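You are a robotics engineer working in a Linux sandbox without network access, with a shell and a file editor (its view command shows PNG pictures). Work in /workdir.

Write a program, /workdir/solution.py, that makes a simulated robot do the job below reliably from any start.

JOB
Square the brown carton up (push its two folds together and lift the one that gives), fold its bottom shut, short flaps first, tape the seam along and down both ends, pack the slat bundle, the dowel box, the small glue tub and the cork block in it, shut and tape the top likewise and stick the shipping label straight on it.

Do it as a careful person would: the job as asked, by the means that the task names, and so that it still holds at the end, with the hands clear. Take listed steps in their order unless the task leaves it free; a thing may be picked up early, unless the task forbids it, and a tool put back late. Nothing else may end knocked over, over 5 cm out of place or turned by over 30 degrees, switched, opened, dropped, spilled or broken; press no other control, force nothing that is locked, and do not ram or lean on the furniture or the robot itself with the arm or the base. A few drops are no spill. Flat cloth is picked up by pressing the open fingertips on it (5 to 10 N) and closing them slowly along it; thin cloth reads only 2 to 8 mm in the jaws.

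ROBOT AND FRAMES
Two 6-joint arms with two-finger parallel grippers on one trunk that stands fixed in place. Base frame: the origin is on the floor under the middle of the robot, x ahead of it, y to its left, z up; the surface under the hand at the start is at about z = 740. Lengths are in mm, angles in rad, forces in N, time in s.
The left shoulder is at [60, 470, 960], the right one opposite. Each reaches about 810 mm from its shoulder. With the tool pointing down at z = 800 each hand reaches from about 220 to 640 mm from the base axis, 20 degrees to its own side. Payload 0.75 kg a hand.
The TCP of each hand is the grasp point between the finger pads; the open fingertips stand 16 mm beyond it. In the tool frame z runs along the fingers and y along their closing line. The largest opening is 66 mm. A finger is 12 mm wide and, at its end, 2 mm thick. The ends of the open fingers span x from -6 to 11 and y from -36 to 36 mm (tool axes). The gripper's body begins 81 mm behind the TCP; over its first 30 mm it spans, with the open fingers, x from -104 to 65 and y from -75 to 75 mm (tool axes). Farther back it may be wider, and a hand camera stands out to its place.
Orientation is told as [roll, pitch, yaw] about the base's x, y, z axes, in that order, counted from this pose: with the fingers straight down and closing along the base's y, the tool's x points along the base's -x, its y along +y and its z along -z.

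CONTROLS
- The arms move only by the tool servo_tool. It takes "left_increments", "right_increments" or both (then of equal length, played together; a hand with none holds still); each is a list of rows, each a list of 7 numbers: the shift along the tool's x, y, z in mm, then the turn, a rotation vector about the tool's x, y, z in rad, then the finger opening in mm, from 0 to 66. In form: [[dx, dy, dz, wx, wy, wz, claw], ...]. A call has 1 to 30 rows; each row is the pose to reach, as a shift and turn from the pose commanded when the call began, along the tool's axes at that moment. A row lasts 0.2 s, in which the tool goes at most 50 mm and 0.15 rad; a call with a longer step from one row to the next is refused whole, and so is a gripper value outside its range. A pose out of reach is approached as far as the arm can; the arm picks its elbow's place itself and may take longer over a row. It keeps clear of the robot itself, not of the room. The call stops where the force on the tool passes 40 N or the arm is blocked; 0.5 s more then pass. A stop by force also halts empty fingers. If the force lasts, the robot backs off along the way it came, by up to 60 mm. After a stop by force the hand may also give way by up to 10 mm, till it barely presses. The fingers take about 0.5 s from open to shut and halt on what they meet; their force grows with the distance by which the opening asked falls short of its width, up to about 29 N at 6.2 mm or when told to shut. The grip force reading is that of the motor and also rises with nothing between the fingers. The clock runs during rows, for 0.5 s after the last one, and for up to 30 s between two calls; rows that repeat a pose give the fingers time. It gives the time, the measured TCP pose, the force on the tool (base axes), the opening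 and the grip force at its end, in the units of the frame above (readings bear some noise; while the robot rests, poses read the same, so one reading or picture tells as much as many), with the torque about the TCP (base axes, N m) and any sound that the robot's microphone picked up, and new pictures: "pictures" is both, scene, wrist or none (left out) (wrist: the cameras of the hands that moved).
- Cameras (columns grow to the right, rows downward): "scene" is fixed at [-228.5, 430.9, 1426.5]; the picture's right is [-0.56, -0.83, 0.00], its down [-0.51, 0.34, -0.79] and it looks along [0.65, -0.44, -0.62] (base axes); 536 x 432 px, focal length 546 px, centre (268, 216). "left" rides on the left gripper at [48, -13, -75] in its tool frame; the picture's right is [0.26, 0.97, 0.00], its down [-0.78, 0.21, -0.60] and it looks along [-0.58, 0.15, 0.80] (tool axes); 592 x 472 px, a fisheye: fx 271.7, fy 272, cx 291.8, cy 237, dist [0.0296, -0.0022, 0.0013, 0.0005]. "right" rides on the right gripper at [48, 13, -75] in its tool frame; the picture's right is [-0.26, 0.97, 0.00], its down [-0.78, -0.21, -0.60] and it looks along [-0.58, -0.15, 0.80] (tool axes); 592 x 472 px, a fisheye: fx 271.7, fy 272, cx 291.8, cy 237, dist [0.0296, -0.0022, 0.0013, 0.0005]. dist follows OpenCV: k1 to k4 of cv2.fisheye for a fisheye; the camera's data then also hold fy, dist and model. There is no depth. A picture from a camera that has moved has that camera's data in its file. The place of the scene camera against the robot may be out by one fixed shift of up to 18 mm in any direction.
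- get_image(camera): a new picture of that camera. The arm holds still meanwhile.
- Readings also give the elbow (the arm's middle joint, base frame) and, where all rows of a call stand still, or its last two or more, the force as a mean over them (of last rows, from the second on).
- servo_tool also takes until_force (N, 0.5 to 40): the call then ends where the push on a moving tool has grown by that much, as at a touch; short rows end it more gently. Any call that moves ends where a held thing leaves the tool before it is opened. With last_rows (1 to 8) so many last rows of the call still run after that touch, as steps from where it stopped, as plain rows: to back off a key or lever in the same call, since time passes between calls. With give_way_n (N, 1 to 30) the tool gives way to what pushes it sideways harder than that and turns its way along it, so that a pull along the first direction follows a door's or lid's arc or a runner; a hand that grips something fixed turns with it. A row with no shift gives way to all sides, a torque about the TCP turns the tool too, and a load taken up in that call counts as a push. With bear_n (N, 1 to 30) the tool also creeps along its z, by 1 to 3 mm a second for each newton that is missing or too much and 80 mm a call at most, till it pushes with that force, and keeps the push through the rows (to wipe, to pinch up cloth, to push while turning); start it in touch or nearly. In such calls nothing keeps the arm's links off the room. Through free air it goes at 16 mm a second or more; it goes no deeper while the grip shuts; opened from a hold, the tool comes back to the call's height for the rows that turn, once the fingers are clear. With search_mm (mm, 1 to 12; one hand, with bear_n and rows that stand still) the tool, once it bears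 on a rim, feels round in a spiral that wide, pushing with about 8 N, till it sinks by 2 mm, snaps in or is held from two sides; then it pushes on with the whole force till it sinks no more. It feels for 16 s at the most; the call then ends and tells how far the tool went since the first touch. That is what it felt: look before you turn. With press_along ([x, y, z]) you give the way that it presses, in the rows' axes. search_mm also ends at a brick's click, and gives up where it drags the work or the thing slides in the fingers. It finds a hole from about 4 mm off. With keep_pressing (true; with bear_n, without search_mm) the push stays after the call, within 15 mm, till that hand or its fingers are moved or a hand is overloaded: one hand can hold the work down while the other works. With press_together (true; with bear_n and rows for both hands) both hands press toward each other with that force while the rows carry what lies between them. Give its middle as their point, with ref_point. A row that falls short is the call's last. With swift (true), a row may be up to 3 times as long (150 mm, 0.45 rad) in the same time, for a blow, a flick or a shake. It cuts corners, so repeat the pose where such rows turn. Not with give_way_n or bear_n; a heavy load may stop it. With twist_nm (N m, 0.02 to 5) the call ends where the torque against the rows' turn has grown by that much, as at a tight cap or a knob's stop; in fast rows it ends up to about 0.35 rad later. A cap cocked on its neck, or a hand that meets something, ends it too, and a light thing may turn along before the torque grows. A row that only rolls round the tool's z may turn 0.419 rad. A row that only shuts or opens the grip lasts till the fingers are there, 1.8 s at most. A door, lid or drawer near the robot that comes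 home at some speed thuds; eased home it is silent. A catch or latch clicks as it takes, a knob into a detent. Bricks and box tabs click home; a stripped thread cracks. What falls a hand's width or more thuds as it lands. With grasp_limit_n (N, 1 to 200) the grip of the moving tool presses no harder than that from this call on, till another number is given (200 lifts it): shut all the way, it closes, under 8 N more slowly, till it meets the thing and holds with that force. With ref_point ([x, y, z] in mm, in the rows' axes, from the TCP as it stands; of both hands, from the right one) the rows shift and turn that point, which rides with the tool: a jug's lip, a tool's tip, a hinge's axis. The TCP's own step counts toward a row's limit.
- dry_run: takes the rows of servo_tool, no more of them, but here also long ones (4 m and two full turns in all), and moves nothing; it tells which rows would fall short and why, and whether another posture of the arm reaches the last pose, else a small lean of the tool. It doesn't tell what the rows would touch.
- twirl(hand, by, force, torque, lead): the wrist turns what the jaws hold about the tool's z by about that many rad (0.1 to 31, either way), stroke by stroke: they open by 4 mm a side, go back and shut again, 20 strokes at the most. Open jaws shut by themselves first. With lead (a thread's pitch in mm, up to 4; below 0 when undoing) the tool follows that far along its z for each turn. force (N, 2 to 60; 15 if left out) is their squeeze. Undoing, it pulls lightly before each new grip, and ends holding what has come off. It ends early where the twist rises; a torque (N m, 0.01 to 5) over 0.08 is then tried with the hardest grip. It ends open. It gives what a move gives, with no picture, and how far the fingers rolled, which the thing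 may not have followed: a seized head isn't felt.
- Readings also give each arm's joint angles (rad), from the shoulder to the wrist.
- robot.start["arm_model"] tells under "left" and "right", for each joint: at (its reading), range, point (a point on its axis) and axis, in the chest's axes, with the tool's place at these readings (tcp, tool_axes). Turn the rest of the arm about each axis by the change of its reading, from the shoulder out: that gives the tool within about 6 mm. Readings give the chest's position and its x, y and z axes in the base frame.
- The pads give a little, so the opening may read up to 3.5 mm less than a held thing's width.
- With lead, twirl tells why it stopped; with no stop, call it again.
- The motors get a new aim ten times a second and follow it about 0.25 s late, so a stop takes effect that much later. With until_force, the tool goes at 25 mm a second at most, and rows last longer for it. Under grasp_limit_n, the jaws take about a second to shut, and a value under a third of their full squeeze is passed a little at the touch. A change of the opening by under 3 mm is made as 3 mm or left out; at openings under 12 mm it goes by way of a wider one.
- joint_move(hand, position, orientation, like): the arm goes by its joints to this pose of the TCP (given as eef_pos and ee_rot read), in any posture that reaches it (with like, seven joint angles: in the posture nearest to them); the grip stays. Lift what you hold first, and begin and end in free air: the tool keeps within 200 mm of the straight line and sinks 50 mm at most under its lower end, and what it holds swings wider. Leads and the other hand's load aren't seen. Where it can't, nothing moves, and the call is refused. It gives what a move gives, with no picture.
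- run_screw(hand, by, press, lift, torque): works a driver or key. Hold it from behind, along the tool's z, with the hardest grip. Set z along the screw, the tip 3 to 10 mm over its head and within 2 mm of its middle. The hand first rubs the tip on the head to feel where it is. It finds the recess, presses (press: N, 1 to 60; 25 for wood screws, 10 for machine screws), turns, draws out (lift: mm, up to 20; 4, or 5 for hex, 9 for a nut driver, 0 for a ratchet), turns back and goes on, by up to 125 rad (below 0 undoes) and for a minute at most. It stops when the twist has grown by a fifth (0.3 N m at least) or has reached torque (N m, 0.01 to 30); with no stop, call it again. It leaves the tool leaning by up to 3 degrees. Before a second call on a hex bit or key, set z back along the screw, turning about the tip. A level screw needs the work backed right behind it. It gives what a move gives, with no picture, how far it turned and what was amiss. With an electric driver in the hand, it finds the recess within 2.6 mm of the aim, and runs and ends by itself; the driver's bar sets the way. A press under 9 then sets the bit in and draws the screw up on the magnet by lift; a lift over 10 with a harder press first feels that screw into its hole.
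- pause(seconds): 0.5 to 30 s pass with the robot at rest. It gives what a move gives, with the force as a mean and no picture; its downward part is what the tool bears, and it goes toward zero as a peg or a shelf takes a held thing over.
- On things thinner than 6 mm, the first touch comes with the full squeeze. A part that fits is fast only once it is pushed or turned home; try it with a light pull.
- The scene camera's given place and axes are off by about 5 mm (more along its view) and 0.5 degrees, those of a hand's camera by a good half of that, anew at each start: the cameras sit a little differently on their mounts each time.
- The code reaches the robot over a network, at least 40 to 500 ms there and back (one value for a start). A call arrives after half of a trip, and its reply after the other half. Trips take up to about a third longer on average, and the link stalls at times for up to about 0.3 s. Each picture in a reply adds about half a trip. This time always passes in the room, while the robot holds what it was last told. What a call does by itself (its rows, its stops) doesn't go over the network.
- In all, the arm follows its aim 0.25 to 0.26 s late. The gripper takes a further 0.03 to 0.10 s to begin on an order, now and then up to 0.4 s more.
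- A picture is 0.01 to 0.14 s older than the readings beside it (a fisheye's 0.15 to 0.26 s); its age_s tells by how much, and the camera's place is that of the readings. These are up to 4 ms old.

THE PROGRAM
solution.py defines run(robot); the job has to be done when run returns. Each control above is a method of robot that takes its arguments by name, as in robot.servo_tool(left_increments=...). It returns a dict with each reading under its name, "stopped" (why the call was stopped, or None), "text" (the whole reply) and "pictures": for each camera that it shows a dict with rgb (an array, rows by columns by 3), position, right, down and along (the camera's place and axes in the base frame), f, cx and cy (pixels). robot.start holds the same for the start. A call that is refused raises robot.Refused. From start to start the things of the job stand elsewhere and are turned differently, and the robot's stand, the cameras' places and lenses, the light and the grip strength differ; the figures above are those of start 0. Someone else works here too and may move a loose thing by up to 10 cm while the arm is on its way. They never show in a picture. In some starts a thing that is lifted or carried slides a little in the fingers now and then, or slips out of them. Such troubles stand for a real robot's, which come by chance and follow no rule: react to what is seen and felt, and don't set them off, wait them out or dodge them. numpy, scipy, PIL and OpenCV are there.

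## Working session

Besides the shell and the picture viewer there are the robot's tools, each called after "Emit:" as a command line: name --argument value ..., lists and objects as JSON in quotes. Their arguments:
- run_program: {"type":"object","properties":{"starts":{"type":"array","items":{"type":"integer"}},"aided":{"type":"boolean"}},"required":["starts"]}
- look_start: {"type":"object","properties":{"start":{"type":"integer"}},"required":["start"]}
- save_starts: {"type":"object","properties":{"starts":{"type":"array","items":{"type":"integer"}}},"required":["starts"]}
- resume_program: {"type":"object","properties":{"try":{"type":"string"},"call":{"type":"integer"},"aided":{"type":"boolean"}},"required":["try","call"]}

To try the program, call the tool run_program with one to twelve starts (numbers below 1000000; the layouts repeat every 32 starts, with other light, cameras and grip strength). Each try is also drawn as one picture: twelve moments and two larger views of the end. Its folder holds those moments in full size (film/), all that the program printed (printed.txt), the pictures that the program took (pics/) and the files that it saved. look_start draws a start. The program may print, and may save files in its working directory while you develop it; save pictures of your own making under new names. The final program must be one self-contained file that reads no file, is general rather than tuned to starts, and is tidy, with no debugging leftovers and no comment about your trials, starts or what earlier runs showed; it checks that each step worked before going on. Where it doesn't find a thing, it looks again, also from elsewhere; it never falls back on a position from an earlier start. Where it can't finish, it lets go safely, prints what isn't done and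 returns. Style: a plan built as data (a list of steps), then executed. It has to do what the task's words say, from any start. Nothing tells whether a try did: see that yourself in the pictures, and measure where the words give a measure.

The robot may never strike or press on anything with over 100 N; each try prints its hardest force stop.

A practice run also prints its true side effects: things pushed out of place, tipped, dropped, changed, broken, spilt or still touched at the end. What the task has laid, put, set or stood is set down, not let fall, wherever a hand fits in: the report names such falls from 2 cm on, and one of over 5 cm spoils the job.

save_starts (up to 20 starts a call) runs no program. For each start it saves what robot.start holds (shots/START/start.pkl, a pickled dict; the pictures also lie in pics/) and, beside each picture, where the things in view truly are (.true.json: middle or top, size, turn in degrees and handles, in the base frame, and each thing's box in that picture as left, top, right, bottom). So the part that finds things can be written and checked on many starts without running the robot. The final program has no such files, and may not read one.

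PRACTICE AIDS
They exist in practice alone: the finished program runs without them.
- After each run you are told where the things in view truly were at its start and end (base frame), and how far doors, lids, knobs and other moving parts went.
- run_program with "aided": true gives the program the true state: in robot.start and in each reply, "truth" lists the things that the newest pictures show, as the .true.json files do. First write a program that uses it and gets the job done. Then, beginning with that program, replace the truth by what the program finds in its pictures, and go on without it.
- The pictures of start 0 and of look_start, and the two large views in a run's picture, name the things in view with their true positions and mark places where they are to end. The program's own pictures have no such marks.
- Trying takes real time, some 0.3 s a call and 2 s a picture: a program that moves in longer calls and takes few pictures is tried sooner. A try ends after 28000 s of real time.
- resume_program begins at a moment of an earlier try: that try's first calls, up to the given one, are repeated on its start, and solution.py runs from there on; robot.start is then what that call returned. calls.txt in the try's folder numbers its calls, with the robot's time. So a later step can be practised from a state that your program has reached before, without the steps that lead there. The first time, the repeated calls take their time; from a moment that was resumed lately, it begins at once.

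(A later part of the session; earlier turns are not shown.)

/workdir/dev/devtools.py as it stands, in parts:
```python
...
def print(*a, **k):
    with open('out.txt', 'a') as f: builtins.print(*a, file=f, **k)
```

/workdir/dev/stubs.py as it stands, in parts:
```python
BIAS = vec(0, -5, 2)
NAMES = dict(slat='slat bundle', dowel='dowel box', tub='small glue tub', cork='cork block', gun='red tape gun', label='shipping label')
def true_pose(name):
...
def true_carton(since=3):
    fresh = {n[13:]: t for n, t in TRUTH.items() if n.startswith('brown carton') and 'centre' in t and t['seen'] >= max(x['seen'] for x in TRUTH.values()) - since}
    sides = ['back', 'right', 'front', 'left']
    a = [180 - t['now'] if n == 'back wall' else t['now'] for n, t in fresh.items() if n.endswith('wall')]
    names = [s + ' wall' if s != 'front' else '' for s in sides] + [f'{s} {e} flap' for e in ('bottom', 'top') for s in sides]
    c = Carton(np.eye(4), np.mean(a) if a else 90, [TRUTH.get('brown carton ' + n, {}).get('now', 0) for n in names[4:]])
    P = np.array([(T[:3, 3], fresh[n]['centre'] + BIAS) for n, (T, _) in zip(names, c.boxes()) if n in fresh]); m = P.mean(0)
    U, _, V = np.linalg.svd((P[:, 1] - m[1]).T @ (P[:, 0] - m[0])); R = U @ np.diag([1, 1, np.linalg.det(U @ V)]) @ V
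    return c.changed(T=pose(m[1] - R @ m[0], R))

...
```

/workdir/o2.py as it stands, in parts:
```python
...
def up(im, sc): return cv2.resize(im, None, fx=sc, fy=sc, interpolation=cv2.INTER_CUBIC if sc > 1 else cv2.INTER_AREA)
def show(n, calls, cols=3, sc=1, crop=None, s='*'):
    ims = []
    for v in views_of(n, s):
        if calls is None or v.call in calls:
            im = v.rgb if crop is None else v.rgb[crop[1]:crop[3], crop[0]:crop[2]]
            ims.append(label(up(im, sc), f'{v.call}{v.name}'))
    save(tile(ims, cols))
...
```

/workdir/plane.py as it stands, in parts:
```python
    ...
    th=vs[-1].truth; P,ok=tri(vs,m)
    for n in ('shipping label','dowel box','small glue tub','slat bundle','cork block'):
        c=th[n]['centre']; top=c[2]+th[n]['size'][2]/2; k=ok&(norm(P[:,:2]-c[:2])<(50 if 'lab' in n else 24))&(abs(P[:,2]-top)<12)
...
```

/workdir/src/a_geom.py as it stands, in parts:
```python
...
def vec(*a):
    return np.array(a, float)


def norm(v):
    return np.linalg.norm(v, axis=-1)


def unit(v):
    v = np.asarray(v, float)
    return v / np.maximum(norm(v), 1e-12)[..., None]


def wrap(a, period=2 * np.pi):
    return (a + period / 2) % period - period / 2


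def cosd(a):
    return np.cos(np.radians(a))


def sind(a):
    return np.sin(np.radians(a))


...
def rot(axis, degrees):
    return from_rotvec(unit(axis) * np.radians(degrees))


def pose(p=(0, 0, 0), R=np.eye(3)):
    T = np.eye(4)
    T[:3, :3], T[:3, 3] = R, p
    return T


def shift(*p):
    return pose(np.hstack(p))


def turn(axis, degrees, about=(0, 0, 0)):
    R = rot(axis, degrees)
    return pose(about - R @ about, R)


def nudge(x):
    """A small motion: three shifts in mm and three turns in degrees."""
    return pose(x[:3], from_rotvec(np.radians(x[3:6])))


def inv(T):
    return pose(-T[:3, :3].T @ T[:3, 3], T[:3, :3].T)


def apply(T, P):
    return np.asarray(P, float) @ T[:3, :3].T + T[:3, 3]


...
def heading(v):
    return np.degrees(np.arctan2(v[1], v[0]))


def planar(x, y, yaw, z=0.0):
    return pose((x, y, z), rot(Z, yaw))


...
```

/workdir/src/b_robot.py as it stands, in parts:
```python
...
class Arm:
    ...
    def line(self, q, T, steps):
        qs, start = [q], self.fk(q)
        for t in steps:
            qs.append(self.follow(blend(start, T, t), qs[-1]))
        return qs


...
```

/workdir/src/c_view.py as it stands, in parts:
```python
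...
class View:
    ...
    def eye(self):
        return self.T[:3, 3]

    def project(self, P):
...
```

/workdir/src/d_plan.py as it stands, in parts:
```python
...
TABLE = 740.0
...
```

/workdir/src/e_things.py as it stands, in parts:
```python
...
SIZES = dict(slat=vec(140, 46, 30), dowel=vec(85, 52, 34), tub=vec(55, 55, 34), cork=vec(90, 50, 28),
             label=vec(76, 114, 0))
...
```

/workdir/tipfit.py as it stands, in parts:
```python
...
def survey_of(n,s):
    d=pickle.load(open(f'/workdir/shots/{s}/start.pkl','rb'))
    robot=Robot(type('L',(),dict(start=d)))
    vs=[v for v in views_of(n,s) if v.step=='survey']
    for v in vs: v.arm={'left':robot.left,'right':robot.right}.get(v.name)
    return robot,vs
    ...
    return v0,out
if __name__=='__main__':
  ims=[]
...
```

View /workdir/v/a.png

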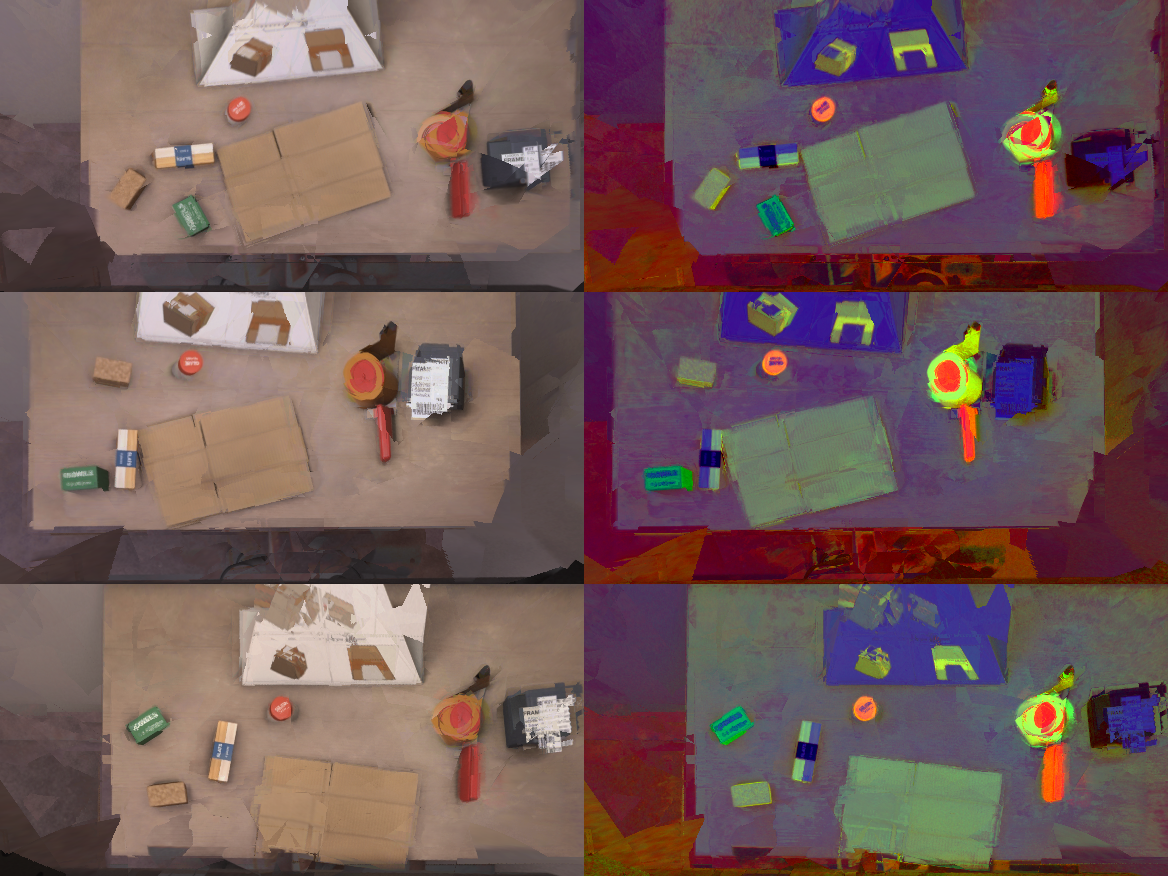

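```bash
cd /workdir && cat > cols.py <<'EOF'
from tipfit import *
def ch(rgb):
    l=np.log(rgb+6.); return np.stack([l[...,0]-l[...,1],l[...,1]-l[...,2]],-1)
spots=dict(tan=('brown carton',(100,20,11)),cork=('cork block',(0,0,14)),green=('dowel box',(38,0,17)),blue=('slat bundle',(16,0,15)),sl1=('slat bundle',(45,12,15)),sl2=('slat bundle',(45,-12,15)),tub=('small glue tub',(0,22,17)),hub=('red tape gun',(35,30,27)),handle=('red tape gun',(-90,-17,14)),roll=('red tape gun',(35,55,24)),white=('shipping label',(0,-8,0)),feeder=('shipping label',(0,72,0)))
for s in (0,2,5,9,19):
    r,vs=survey_of(82,s); th=vs[-1].truth
    for cam in ('left','right','scene'):
        w=[v for v in vs if v.name==cam]
        def col(P,ws):
            o=[]
            for v in ws:
                uv=v.project(P).round().astype(int).reshape(-1,2); uv=uv[(uv>0).all(1)&(uv<v.rgb.shape[1::-1]).all(1)]; o+=list(v.rgb[uv[:,1],uv[:,0]])
            return np.array(o,float).reshape(-1,3)
        c=col([(x,y,740) for x in range(320,650,15) for y in range(-600,600,15)],w); c=c[c[:,0]>90]; t=np.median(ch(c),0)
        o=f'{s:2} {cam[0]} {t} G{np.median(c[:,1]):.0f}'
        for k,(n,p) in spots.items():
            if cam!='scene' and (cam=='right')!=(n in('red tape gun','shipping label')) and k!='tan': continue
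            c=col(apply(pose(th[n]['centre'],rot(Z,th[n]['yaw'])),p),w[-4:])
            if len(c) and (cam!='scene' or k in('tan','white')): o+=f' {k}{(np.median(ch(c),0)-t)*100//1}{np.median(c[:,1]):.0f}'
        if cam!='scene': c=np.array([v.rgb[300:310,60:70].mean((0,1)) for v in w]); o+=f' rob{(np.median(ch(c),0)-t)*100//1}{c[:,1].max():.0f}'
        print(o.replace('. ',' ').replace('.]',']').replace('  ',' '))
EOF
./py cols.py
```

```text
 0 l [0.18 0.17] G134 tan[ 5 16]76 cork[ 6 16]128 green[-57 17]132 blue[-37 -40]99 sl1[ 3 20]174 sl2[-10 -6]202 tub[63 13]84 rob[ -8 -12]180
 0 r [0.21 0.18] G138 tan[ 4 15]134 hub[39 -8]58 handle[76 -6]66 roll[21 55]131 white[-15 -14]194 feeder[-19 -22]67 rob[-10 -14]61
 0 s [0.24 0.22] G136 tan[ 3 15]144 white[-15 -15]208
 2 l [0.19 0.1 ] G133 tan[-8 3]66 cork[ 7 14]130 green[-41  5]154 blue[-21 -21]145 sl1[ 4 20]170 sl2[-8 -3]194 tub[55 11]67 rob[ -4 -10]37
 2 r [0.16 0.12] G144 tan[-6 2]69 hub[71 -9]71 handle[ 58 -11]78 roll[21 44]128 white[-15 -14]245 feeder[-22 -22]71 rob[ -5 -10]139
 2 s [0.23 0.14] G139 tan[ 3 15]150 white[-19 -14]243
 5 l [0.19 0.16] G139 tan[ 4 15]149 cork[ 6 14]140 green[-54 15]128 blue[-21 -23]86 sl1[ 4 19]185 sl2[-10 -5]229 tub[60 11]90 rob[ -5 -10]40
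 5 r [0.21 0.16] G146 tan[1 3]88 hub[81 -4]70 handle[65 -9]91 roll[24 61]136 white[-19 -15]246 feeder[ -8 -11]74 rob[ -9 -13]73
 5 s [0.19 0.14] G129 tan[ 3 16]135 white[-15 -14]211
 9 l [0.19 0.17] G177 tan[ 1 14]185 cork[ 6 15]172 green[-46 13]153 blue[-26 -29]132 sl1[-14 15]240 sl2[-19 -14]254 tub[20 2]76 rob[ -6 -10]243
 9 r [0.18 0.18] G160 tan[ 3 14]155 hub[10 -9]52 handle[85 -7]70 roll[ 6 22]84 white[-17 -16]220 feeder[-20 -22]88 rob[-10 -15]156
 9 s [0.19 0.17] G142 tan[ 3 16]159 white[-15 -13]183
19 l [0.22 0.15] G129 tan[ 6 17]119 cork[ 9 15]119 green[-17 -1]70 blue[-24 -22]155 sl1[ 9 27]172 sl2[-11 -4]196 tub[56 10]93 rob[-2 -8]34
19 r [0.15 0.11] G146 tan[ 6 17]140 hub[51 -6]54 handle[ 59 -10]92 roll[17 32]125 white[-13 -12]240 feeder[-16 -20]71 rob[ -9 -12]66
19 s [0.17 0.15] G108 tan[ 5 16]112 white[-16 -13]179
```

```bash
cd /workdir && cat > src/g_sight.py <<'EOF'


# ---------------------------------------------------------------- seeing

# Log ratios of red to green and of green to blue in per cent, counted from those of the table. The robot is grey.
TINTS = dict(grey=(-8, -11), slate=(-20, -23), blue=(-36, -40), green=(-50, 14), table=(0, 0), tan=(5, 16),
             orange=(20, 48), red=(58, 0))
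COLOURS = [*TINTS, "white"]
CARD = "tan orange"

# The height of each thing's middle over the table, and the boxes that it shows. A flat square stands for a disc.
LOOKS = dict(
    leaflet=(4, [("white", (15, 0, 0), (30, 420, 0))]),
    carton=(0, [(CARD, (0, -75, 5), (241, 370, 10))]),
    gun=(29, [("red", (-88, -17, 0), (129, 20, 26)), ("red", (35, 8, 27), (74, 74, 0)),
              ("orange red", (35, 8, 24), (110, 110, 0))]),
    label=(75, [("white", (0, 0, 0), (76, 114, 0)), ("slate blue white", (0, 26, -38), (120, 118, 74))]),
    slat=(15, [("blue slate", (0, 0, 0), (42, 46, 30)), ("tan orange white blue slate", (0, 0, 0), (140, 46, 30))]),
    dowel=(17, [("green", (0, 0, 0), (85, 52, 34))]),
    tub=(17, [("red", (0, 0, 17), (55, 55, 0))]),
    cork=(14, [(CARD, (0, 0, 0), (90, 50, 28))]))


def shades_of(view):
    """For each pixel its two tints and its log brightness, in per cent."""
    red, green, blue = cv2.split(100 * np.log(cv2.GaussianBlur(view.rgb.astype(np.float32), (0, 0), 0.6) + 6))
    return cv2.merge([red - green, green - blue, green])


def sample(image, uv, how=cv2.INTER_LINEAR):
    values = cv2.remap(image, uv.reshape(len(uv), -1, 2).astype(np.float32), None, how)
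    return values.reshape(uv.shape[:-1] + image.shape[2:])


def ground_grid(middle, half, pitch):
    xs, ys = (np.arange(m - h, m + h, pitch) for m, h in zip(middle, half))
    return np.stack(np.meshgrid(xs, ys, TABLE, indexing="ij"), -1)[:, :, 0]


def table_tint(views):
    grid = ground_grid((480, 0), (170, 600), 10)
    shades = np.array([sample(shades_of(view), view.project(grid)) for view in views])
    return np.median(shades[shades[..., 2] > np.percentile(shades[..., 2], 90) - 45], 0)[:2]


def classify(view, tint):
    """Gives each pixel of the view the number of its colour."""
    view.shades = shades_of(view)
    tints = cv2.GaussianBlur(view.shades[..., :2], (0, 0), 0.8) - tint
    view.colours = np.argmin([((tints - t) ** 2).sum(2) for t in np.float32([*TINTS.values()])], 0).astype(np.uint8)
    view.colours[(view.colours < 2) & (view.shades[..., 2] > 505)] = COLOURS.index("white")
    view.colours[view.shades[..., 2] + view.shades[..., 0] < 350] = COLOURS.index("grey")
    return view


def among(colours, names):
    return np.array([colour in names.split() for colour in COLOURS])[colours]


def colour_map(views, grid, names):
    """For each point the share of the views that show one of these colours; near and steep views count most."""
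    votes = total = 0
    for view in views:
        colours, sight = sample(view.colours, view.project(grid), cv2.INTER_NEAREST), view.eye - grid
        weight = (colours > 0) * (300 * sight[..., 2] / norm(sight) ** 2) ** 4
        votes, total = votes + weight * among(colours, names), total + weight
    return np.float32(votes / (total + 1e-4))


def search(views, name, middle=(490, 0), half=(340, 720), pitch=4.0):
    """The likeliest places of a thing on the table, each with the contrast between it and its surroundings."""
    height, parts = LOOKS[name]
    grid, yaws = ground_grid(middle, half, pitch), np.arange(-180, 180, 7.5)
    scores = np.zeros((len(yaws), *grid.shape[:2]))
    for names, centre, size in parts:
        seen = colour_map(views, grid + (height + centre[2] + size[2] / 2) * Z, names)
        span = pitch * ((norm(vec(*centre[:2])) + norm(vec(*size[:2])) / 2 + 24) // pitch)
        around = ground_grid((pitch / 2, pitch / 2), (span + pitch / 2,) * 2, pitch)
        for score, yaw in zip(scores, yaws):
            local = (around @ rot(Z, yaw) - centre)[..., :2]
            out = norm(local) - size[0] / 2 if size[0] == size[1] else (abs(local) - vec(*size[:2]) / 2).max(2)
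            inside, rim = out < 0, (out >= 0) & (out < 16)
            score += cv2.filter2D(seen, -1, inside / inside.sum() - rim / rim.sum(), borderType=cv2.BORDER_REPLICATE)
    for _ in range(3):
        k, i, j = np.unravel_index(scores.argmax(), scores.shape)
        yield scores[k, i, j] / len(parts), planar(*grid[i, j, :2], yaws[k], TABLE + height)
        scores[:, norm(grid - grid[i, j]) < 50] = -1


def edge_pieces(size):
    """Pairs of points that cut the edges of a box, or the rim of a disc, into short pieces."""
    if size[0] == size[1]:
        lines = [np.array([size[0] / 2 * vec(cosd(a), sind(a), 0) for a in range(0, 361, 15)])]
    else:
        corners = np.unique(np.array(list(itertools.product((-0.5, 0.5), repeat=3))) * size, axis=0)
        lines = [np.linspace(a, b, int(np.sqrt(norm(a - b))))
                 for a, b in itertools.combinations(corners, 2) if (a != b).sum() == 1 and norm(a - b) > 12]
    return np.concatenate([np.stack([line[:-1], line[1:]], 1) for line in lines])


def in_sight(view, points, boxes):
    """Which points lie in the picture and behind none of the boxes."""
    T, half = np.array([inv(T) for T, _ in boxes]), np.array([size for _, size in boxes])[:, None] / 2 - 0.1
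    start = points @ T[:, :3, :3].transpose(0, 2, 1) + T[:, None, :3, 3]
    way = (T[:, :3, :3] @ view.eye + T[:, :3, 3])[:, None] - start + 1e-9
    enter, leave = ((side * np.sign(way) * half - start) / way for side in (-1, 1))
    uv = view.project(points)
    hidden = (np.maximum(enter.max(2), 0) < np.minimum(leave.min(2), 1)).any(0)
    return ~hidden & (uv > 0).all(1) & (uv < view.rgb.shape[1::-1]).all(1)


def find_edges(view, pieces, inner, names, blur):
    """Looks across the pieces for edges that have one of these colours on their inner side.

    Gives for each piece the direction across it, how far off its edge is, how sure that is and whether it is in view.
    """
    middles, ends = pieces.mean(1), view.project(pieces)
    across = unit(np.cross(pieces[:, 1] - pieces[:, 0], middles - view.eye))
    across *= np.where(((middles - inner) * across).sum(1) < 0, -1, 1)[:, None]
    stride = view.project(middles + across) - view.project(middles)
    step = np.maximum(0.9 / np.maximum(norm(stride), 0.01), blur / 4)[:, None]
    offsets = np.arange(-13, 14) * step
    uv = np.linspace(ends[:, 0], ends[:, 1], 5, axis=1)[:, None] + (offsets[..., None] * stride[:, None])[:, :, None]
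    shades, colours = sample(view.shades, uv), sample(view.colours, uv, cv2.INTER_NEAREST)
    contrast = norm(np.median(shades[:, 2:] - shades[:, :-2], 2) * (1.5, 2, 1))
    before, peak, after = contrast[:, 1:-3], contrast[:, 2:-2], contrast[:, 3:-1]
    offsets = offsets[:, 3:-3] + step * (after - before) / np.maximum(4 * peak - 2 * before - 2 * after, 1e-3)
    weights = (peak >= np.maximum(before, after)) * peak ** 4 / (peak ** 4 + 10.0 ** 4)
    weights *= among(colours[:, :-6], names).mean(2) * (0.15 + 0.85 * (colours[:, 6:] > 0).mean(2))
    weights *= np.exp(-0.5 * offsets ** 2 / (blur ** 2 + step ** 2))
    sure = weights.sum(1)
    shown = (colours[:, 9:18] > 0).mean((1, 2)) > 0.7
    return across / np.hypot(blur, step), (weights * offsets).sum(1) / (sure + 1e-6) / np.hypot(blur, step[:, 0]), sure, shown


def fit(views, model, spread, names, blurs=(6, 4, 3, 2, 1.5, 1.2), start=0.0):
    """Moves the boxes that model(x) gives onto the edges in the views; x is expected within spread of zero.

    Gives x and how many pieces of edge were found and missed.
    """
    x, boxes = spread * 0 + start, model(spread * 0)
    local = [edge_pieces(size) for _, size in boxes]
    owner, local = np.repeat(range(len(boxes)), list(map(len, local))), np.concatenate(local)

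    def place(x):
        boxes = model(x)
        T = np.array([T for T, _ in boxes])[owner]
        return local @ T[:, :3, :3].transpose(0, 2, 1) + T[:, None, :3, 3], T[:, :3, 3], boxes

    for n, blur in enumerate(blurs):
        pieces, inner, boxes = place(x)
        if n % 4 == 0:
            motion = np.stack([(place(x + e)[0] - pieces).mean(1) for e in np.eye(len(x))], -1)
        A, b, found, missed = np.diag(spread ** -2.0), -x / spread ** 2, 0, 0
        for view in views:
            k = in_sight(view, pieces.mean(1), boxes)
            if k.any():
                across, off, sure, shown = find_edges(view, pieces[k], inner[k], names, blur)
                J = np.einsum("ni,nij->nj", across, motion[k])
                JW = J.T * sure / (sure + 0.3)
                A, b = A + JW @ J, b + JW @ off
                found, missed = found + np.minimum(sure, 1)[shown].sum(), missed + np.maximum(1 - sure, 0)[shown].sum()
        x = x + 1.2 * np.linalg.solve(A, b)
    return x, found, missed


def fit_thing(views, name, T, spread=vec(12, 12, 2, 0.1, 0.1, 8)):
    """The pose near T at which a thing matches the views best, and the share of its edges that they show."""
    parts = LOOKS[name][1]
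    x, found, missed = fit(views, lambda x: [(T @ nudge(x) @ shift(*middle), vec(*size)) for _, middle, size in parts],
                           spread, " ".join(names for names, _, _ in parts))
    return T @ nudge(x), found / (found + missed + 5)
EOF
cat > pt1.py <<'EOF'
from tipfit import *
import time
NAMES = dict(slat='slat bundle', dowel='dowel box', tub='small glue tub', cork='cork block', gun='red tape gun', label='shipping label', carton='brown carton', leaflet='leaflet')
def prep(vs,more=()):
    for cam in ('left','right','scene'):
        t=table_tint([v for v in vs if v.name==cam])
        for v in [*vs,*more]:
            if v.name==cam: classify(v,t)
def tpose(th,k):
    t=th.get(NAMES[k])
    if t is None: return None
    return planar(*t['centre'][:2],t['yaw']+90*(k in('carton','leaflet')),TABLE+LOOKS[k][0])
PAL=np.array([(0,0,0),(90,90,140),(0,0,255),(0,200,0),(150,120,120),(230,190,60),(255,120,0),(255,0,0),(255,255,255)],np.uint8)
def overlay(v,boxes,sc=1):
    im=up(v.rgb,sc).copy()
    for T,size in boxes:
        p=apply(T,edge_pieces(size)); k=in_sight(v,p.mean(1),boxes)
        for a,b in (((v.project(p[k])+.5)*sc-.5)*16).astype(int): cv2.line(im,tuple(a),tuple((a+b)//2),(0,255,255),1,cv2.LINE_AA,4)
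    return im
if __name__=='__main__':
  for s in (0,2,5,9,19):
    r,vs=survey_of(82,s); t0=time.time(); prep(vs); th=vs[-1].truth; print(s,round(time.time()-t0,1))
    for k in LOOKS:
        t0=time.time(); c=list(search(vs,k)); t1=time.time(); G=tpose(th,k); T=c[0][1]
        if k=='carton' and T[0,0]<0: T=T@turn(Z,180,-75*Y)
        T,share=fit_thing(vs,k,T,vec(12,12,8,.1,.1,8))
        print(f'  {k:8}',np.round([a for a,b in c],2),f'{share:.2f}',T[:3,3].round() if G is None else f"{(T-G)[:3,3].round(1)} {wrap(heading(T[:,0])-heading(G[:,0]),180 if k in SIZES and k!='label' else 360):.1f}",f'{t1-t0:.1f}s {time.time()-t1:.1f}s')
EOF
./py pt1.py
```

```text
0 1.6
  leaflet  [0.46 0.4  0.38] 0.46 [-94.8  -8.4   4.3] -0.1 0.3s 0.1s
  carton   [0.79 0.79 0.55] 0.57 [2.3 0.9 0.7] 0.6 0.4s 0.2s
  gun      [0.61 0.42 0.42] 0.70 [3.4 1.7 0.7] 0.9 1.0s 0.2s
  label    [0.8  0.54 0.35] 0.43 [ 3.1 -0.   0.8] 0.3 0.7s 0.2s
  slat     [0.69 0.44 0.43] 0.65 [1.3 1.  1.2] -0.5 0.7s 0.2s
  dowel    [0.58 0.19 0.13] 0.61 [0.3 0.7 0.6] -0.2 0.3s 0.1s
  tub      [0.71 0.5  0.43] 0.85 [0.9 1.1 0.5] 50.8 0.4s 0.1s
  cork     [0.82 0.46 0.46] 0.62 [0.6 1.6 0.9] 0.4 0.4s 0.1s
2 1.5
  leaflet  [0.48 0.43 0.4 ] 0.48 [-97.2   5.8   8.1] 0.8 0.4s 0.2s
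  carton   [0.85 0.84 0.55] 0.56 [-0.3  1.4  3.6] 1.4 0.4s 0.2s
  gun      [0.66 0.5  0.5 ] 0.73 [4.1 5.7 5.2] 1.1 1.0s 0.2s
  label    [0.79 0.56 0.38] 0.34 [6.6 3.9 4.7] 0.3 0.7s 0.2s
  slat     [0.67 0.43 0.34] 0.56 [-2.6  2.1  4.4] 0.2 0.7s 0.2s
  dowel    [0.36 0.06 0.05] 0.17 [  5.5 -23.6   8.2] -61.3 0.3s 0.1s
  tub      [0.73 0.52 0.48] 0.74 [-3.3  4.7  2.3] 16.8 0.3s 0.1s
  cork     [0.73 0.48 0.46] 0.66 [-1.8  4.1  5. ] 1.2 0.3s 0.1s
5 1.5
  leaflet  [0.41 0.37 0.35] 0.46 [-70.8  12.1  -4.3] -179.5 0.4s 0.2s
  carton   [0.85 0.85 0.62] 0.61 [-5.   2.6 -4.1] 0.6 0.4s 0.2s
  gun      [0.64 0.48 0.48] 0.77 [ 0.3  4.6 -5.6] 0.4 1.0s 0.2s
  label    [0.8  0.55 0.34] 0.42 [ 0.2  3.1 -5.9] 0.4 0.7s 0.3s
  slat     [0.57 0.44 0.38] 0.57 [-5.7  3.4 -3.3] 0.0 0.6s 0.2s
  dowel    [0.76 0.21 0.21] 0.65 [-6.6  2.5 -3.5] 0.2 0.3s 0.1s
  tub      [0.61 0.49 0.46] 0.78 [-4.   4.1 -6.9] 76.7 0.3s 0.1s
  cork     [0.78 0.57 0.48] 0.69 [-4.6  5.3 -6.2] -0.2 0.3s 0.1s
9 1.5
  leaflet  [0.44 0.39 0.36] 0.44 [-96.   -0.9   1. ] 0.1 0.3s 0.2s
  carton   [0.87 0.87 0.62] 0.56 [-1.2  0.2 -0.2] 0.5 0.5s 0.2s
  gun      [0.56 0.34 0.34] 0.61 [1.9 3.2 0.5] 1.2 1.1s 0.2s
  label    [0.78 0.55 0.38] 0.39 [0.3 2.6 1.1] 0.3 0.7s 0.2s
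  slat     [0.55 0.46 0.43] 0.65 [-2.4 -1.4  0.8] 0.8 0.6s 0.2s
  dowel    [0.35 0.13 0.13] 0.66 [-4.6 -0.4 -1.1] -0.5 0.4s 0.1s
  tub      [0.61 0.46 0.42] 0.71 [-4.   1.7 -1.7] -80.9 0.3s 0.1s
  cork     [0.67 0.46 0.43] 0.64 [-3.1  1.8 -0.1] 0.2 0.3s 0.1s
19 1.5
  leaflet  [0.52 0.45 0.44] 0.46 [-98.   -6.8   2.3] -0.2 0.4s 0.2s
  carton   [0.87 0.87 0.59] 0.63 [-0.3 -4.1 -1.4] -0.3 0.5s 0.2s
  gun      [0.72 0.47 0.46] 0.69 [-2.  -3.9 -1. ] 0.2 1.2s 0.2s
  label    [0.79 0.52 0.35] 0.42 [-6.1 -5.9 -0.6] -1.1 0.7s 0.2s
  slat     [0.66 0.5  0.38] 0.67 [ 1.8 -4.5 -0.8] -0.8 0.6s 0.2s
  dowel    [0.45 0.21 0.13] 0.65 [ 3.9 -4.6 -1. ] -0.4 0.3s 0.1s
  tub      [0.69 0.46 0.43] 0.89 [ 1.  -5.1 -2.1] 52.2 0.3s 0.1s
  cork     [0.78 0.5  0.47] 0.76 [ 3.  -3.  -1.8] -1.0 0.3s 0.1s
```

```bash
cd /workdir && wc -l src/* dev/*
```

```text
   125 src/a_geom.py
   269 src/b_robot.py
   114 src/c_view.py
   152 src/d_plan.py
    70 src/e_things.py
   205 src/f_moves.py
   172 src/g_sight.py
   429 src/h_job.py
    86 dev/base.py
    88 dev/devtools.py
    21 dev/e1.py
    13 dev/e2.py
    33 dev/e3.py
    72 dev/kin.py
    71 dev/stubs.py
    73 dev/x0.py
    26 dev/x1.py
    36 dev/x1_square.py
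    32 dev/x1_squeeze.py
    26 dev/x1_stand.py
    36 dev/x2.py
    83 dev/x3.py
    64 dev/x3_tape.py
    27 dev/x4.py
    27 dev/x4_long.py
    54 dev/x5.py
    54 dev/x5_tape.py
    27 dev/x6.py
    12 dev/y1.py
    16 dev/y2.py
  2513 total
```

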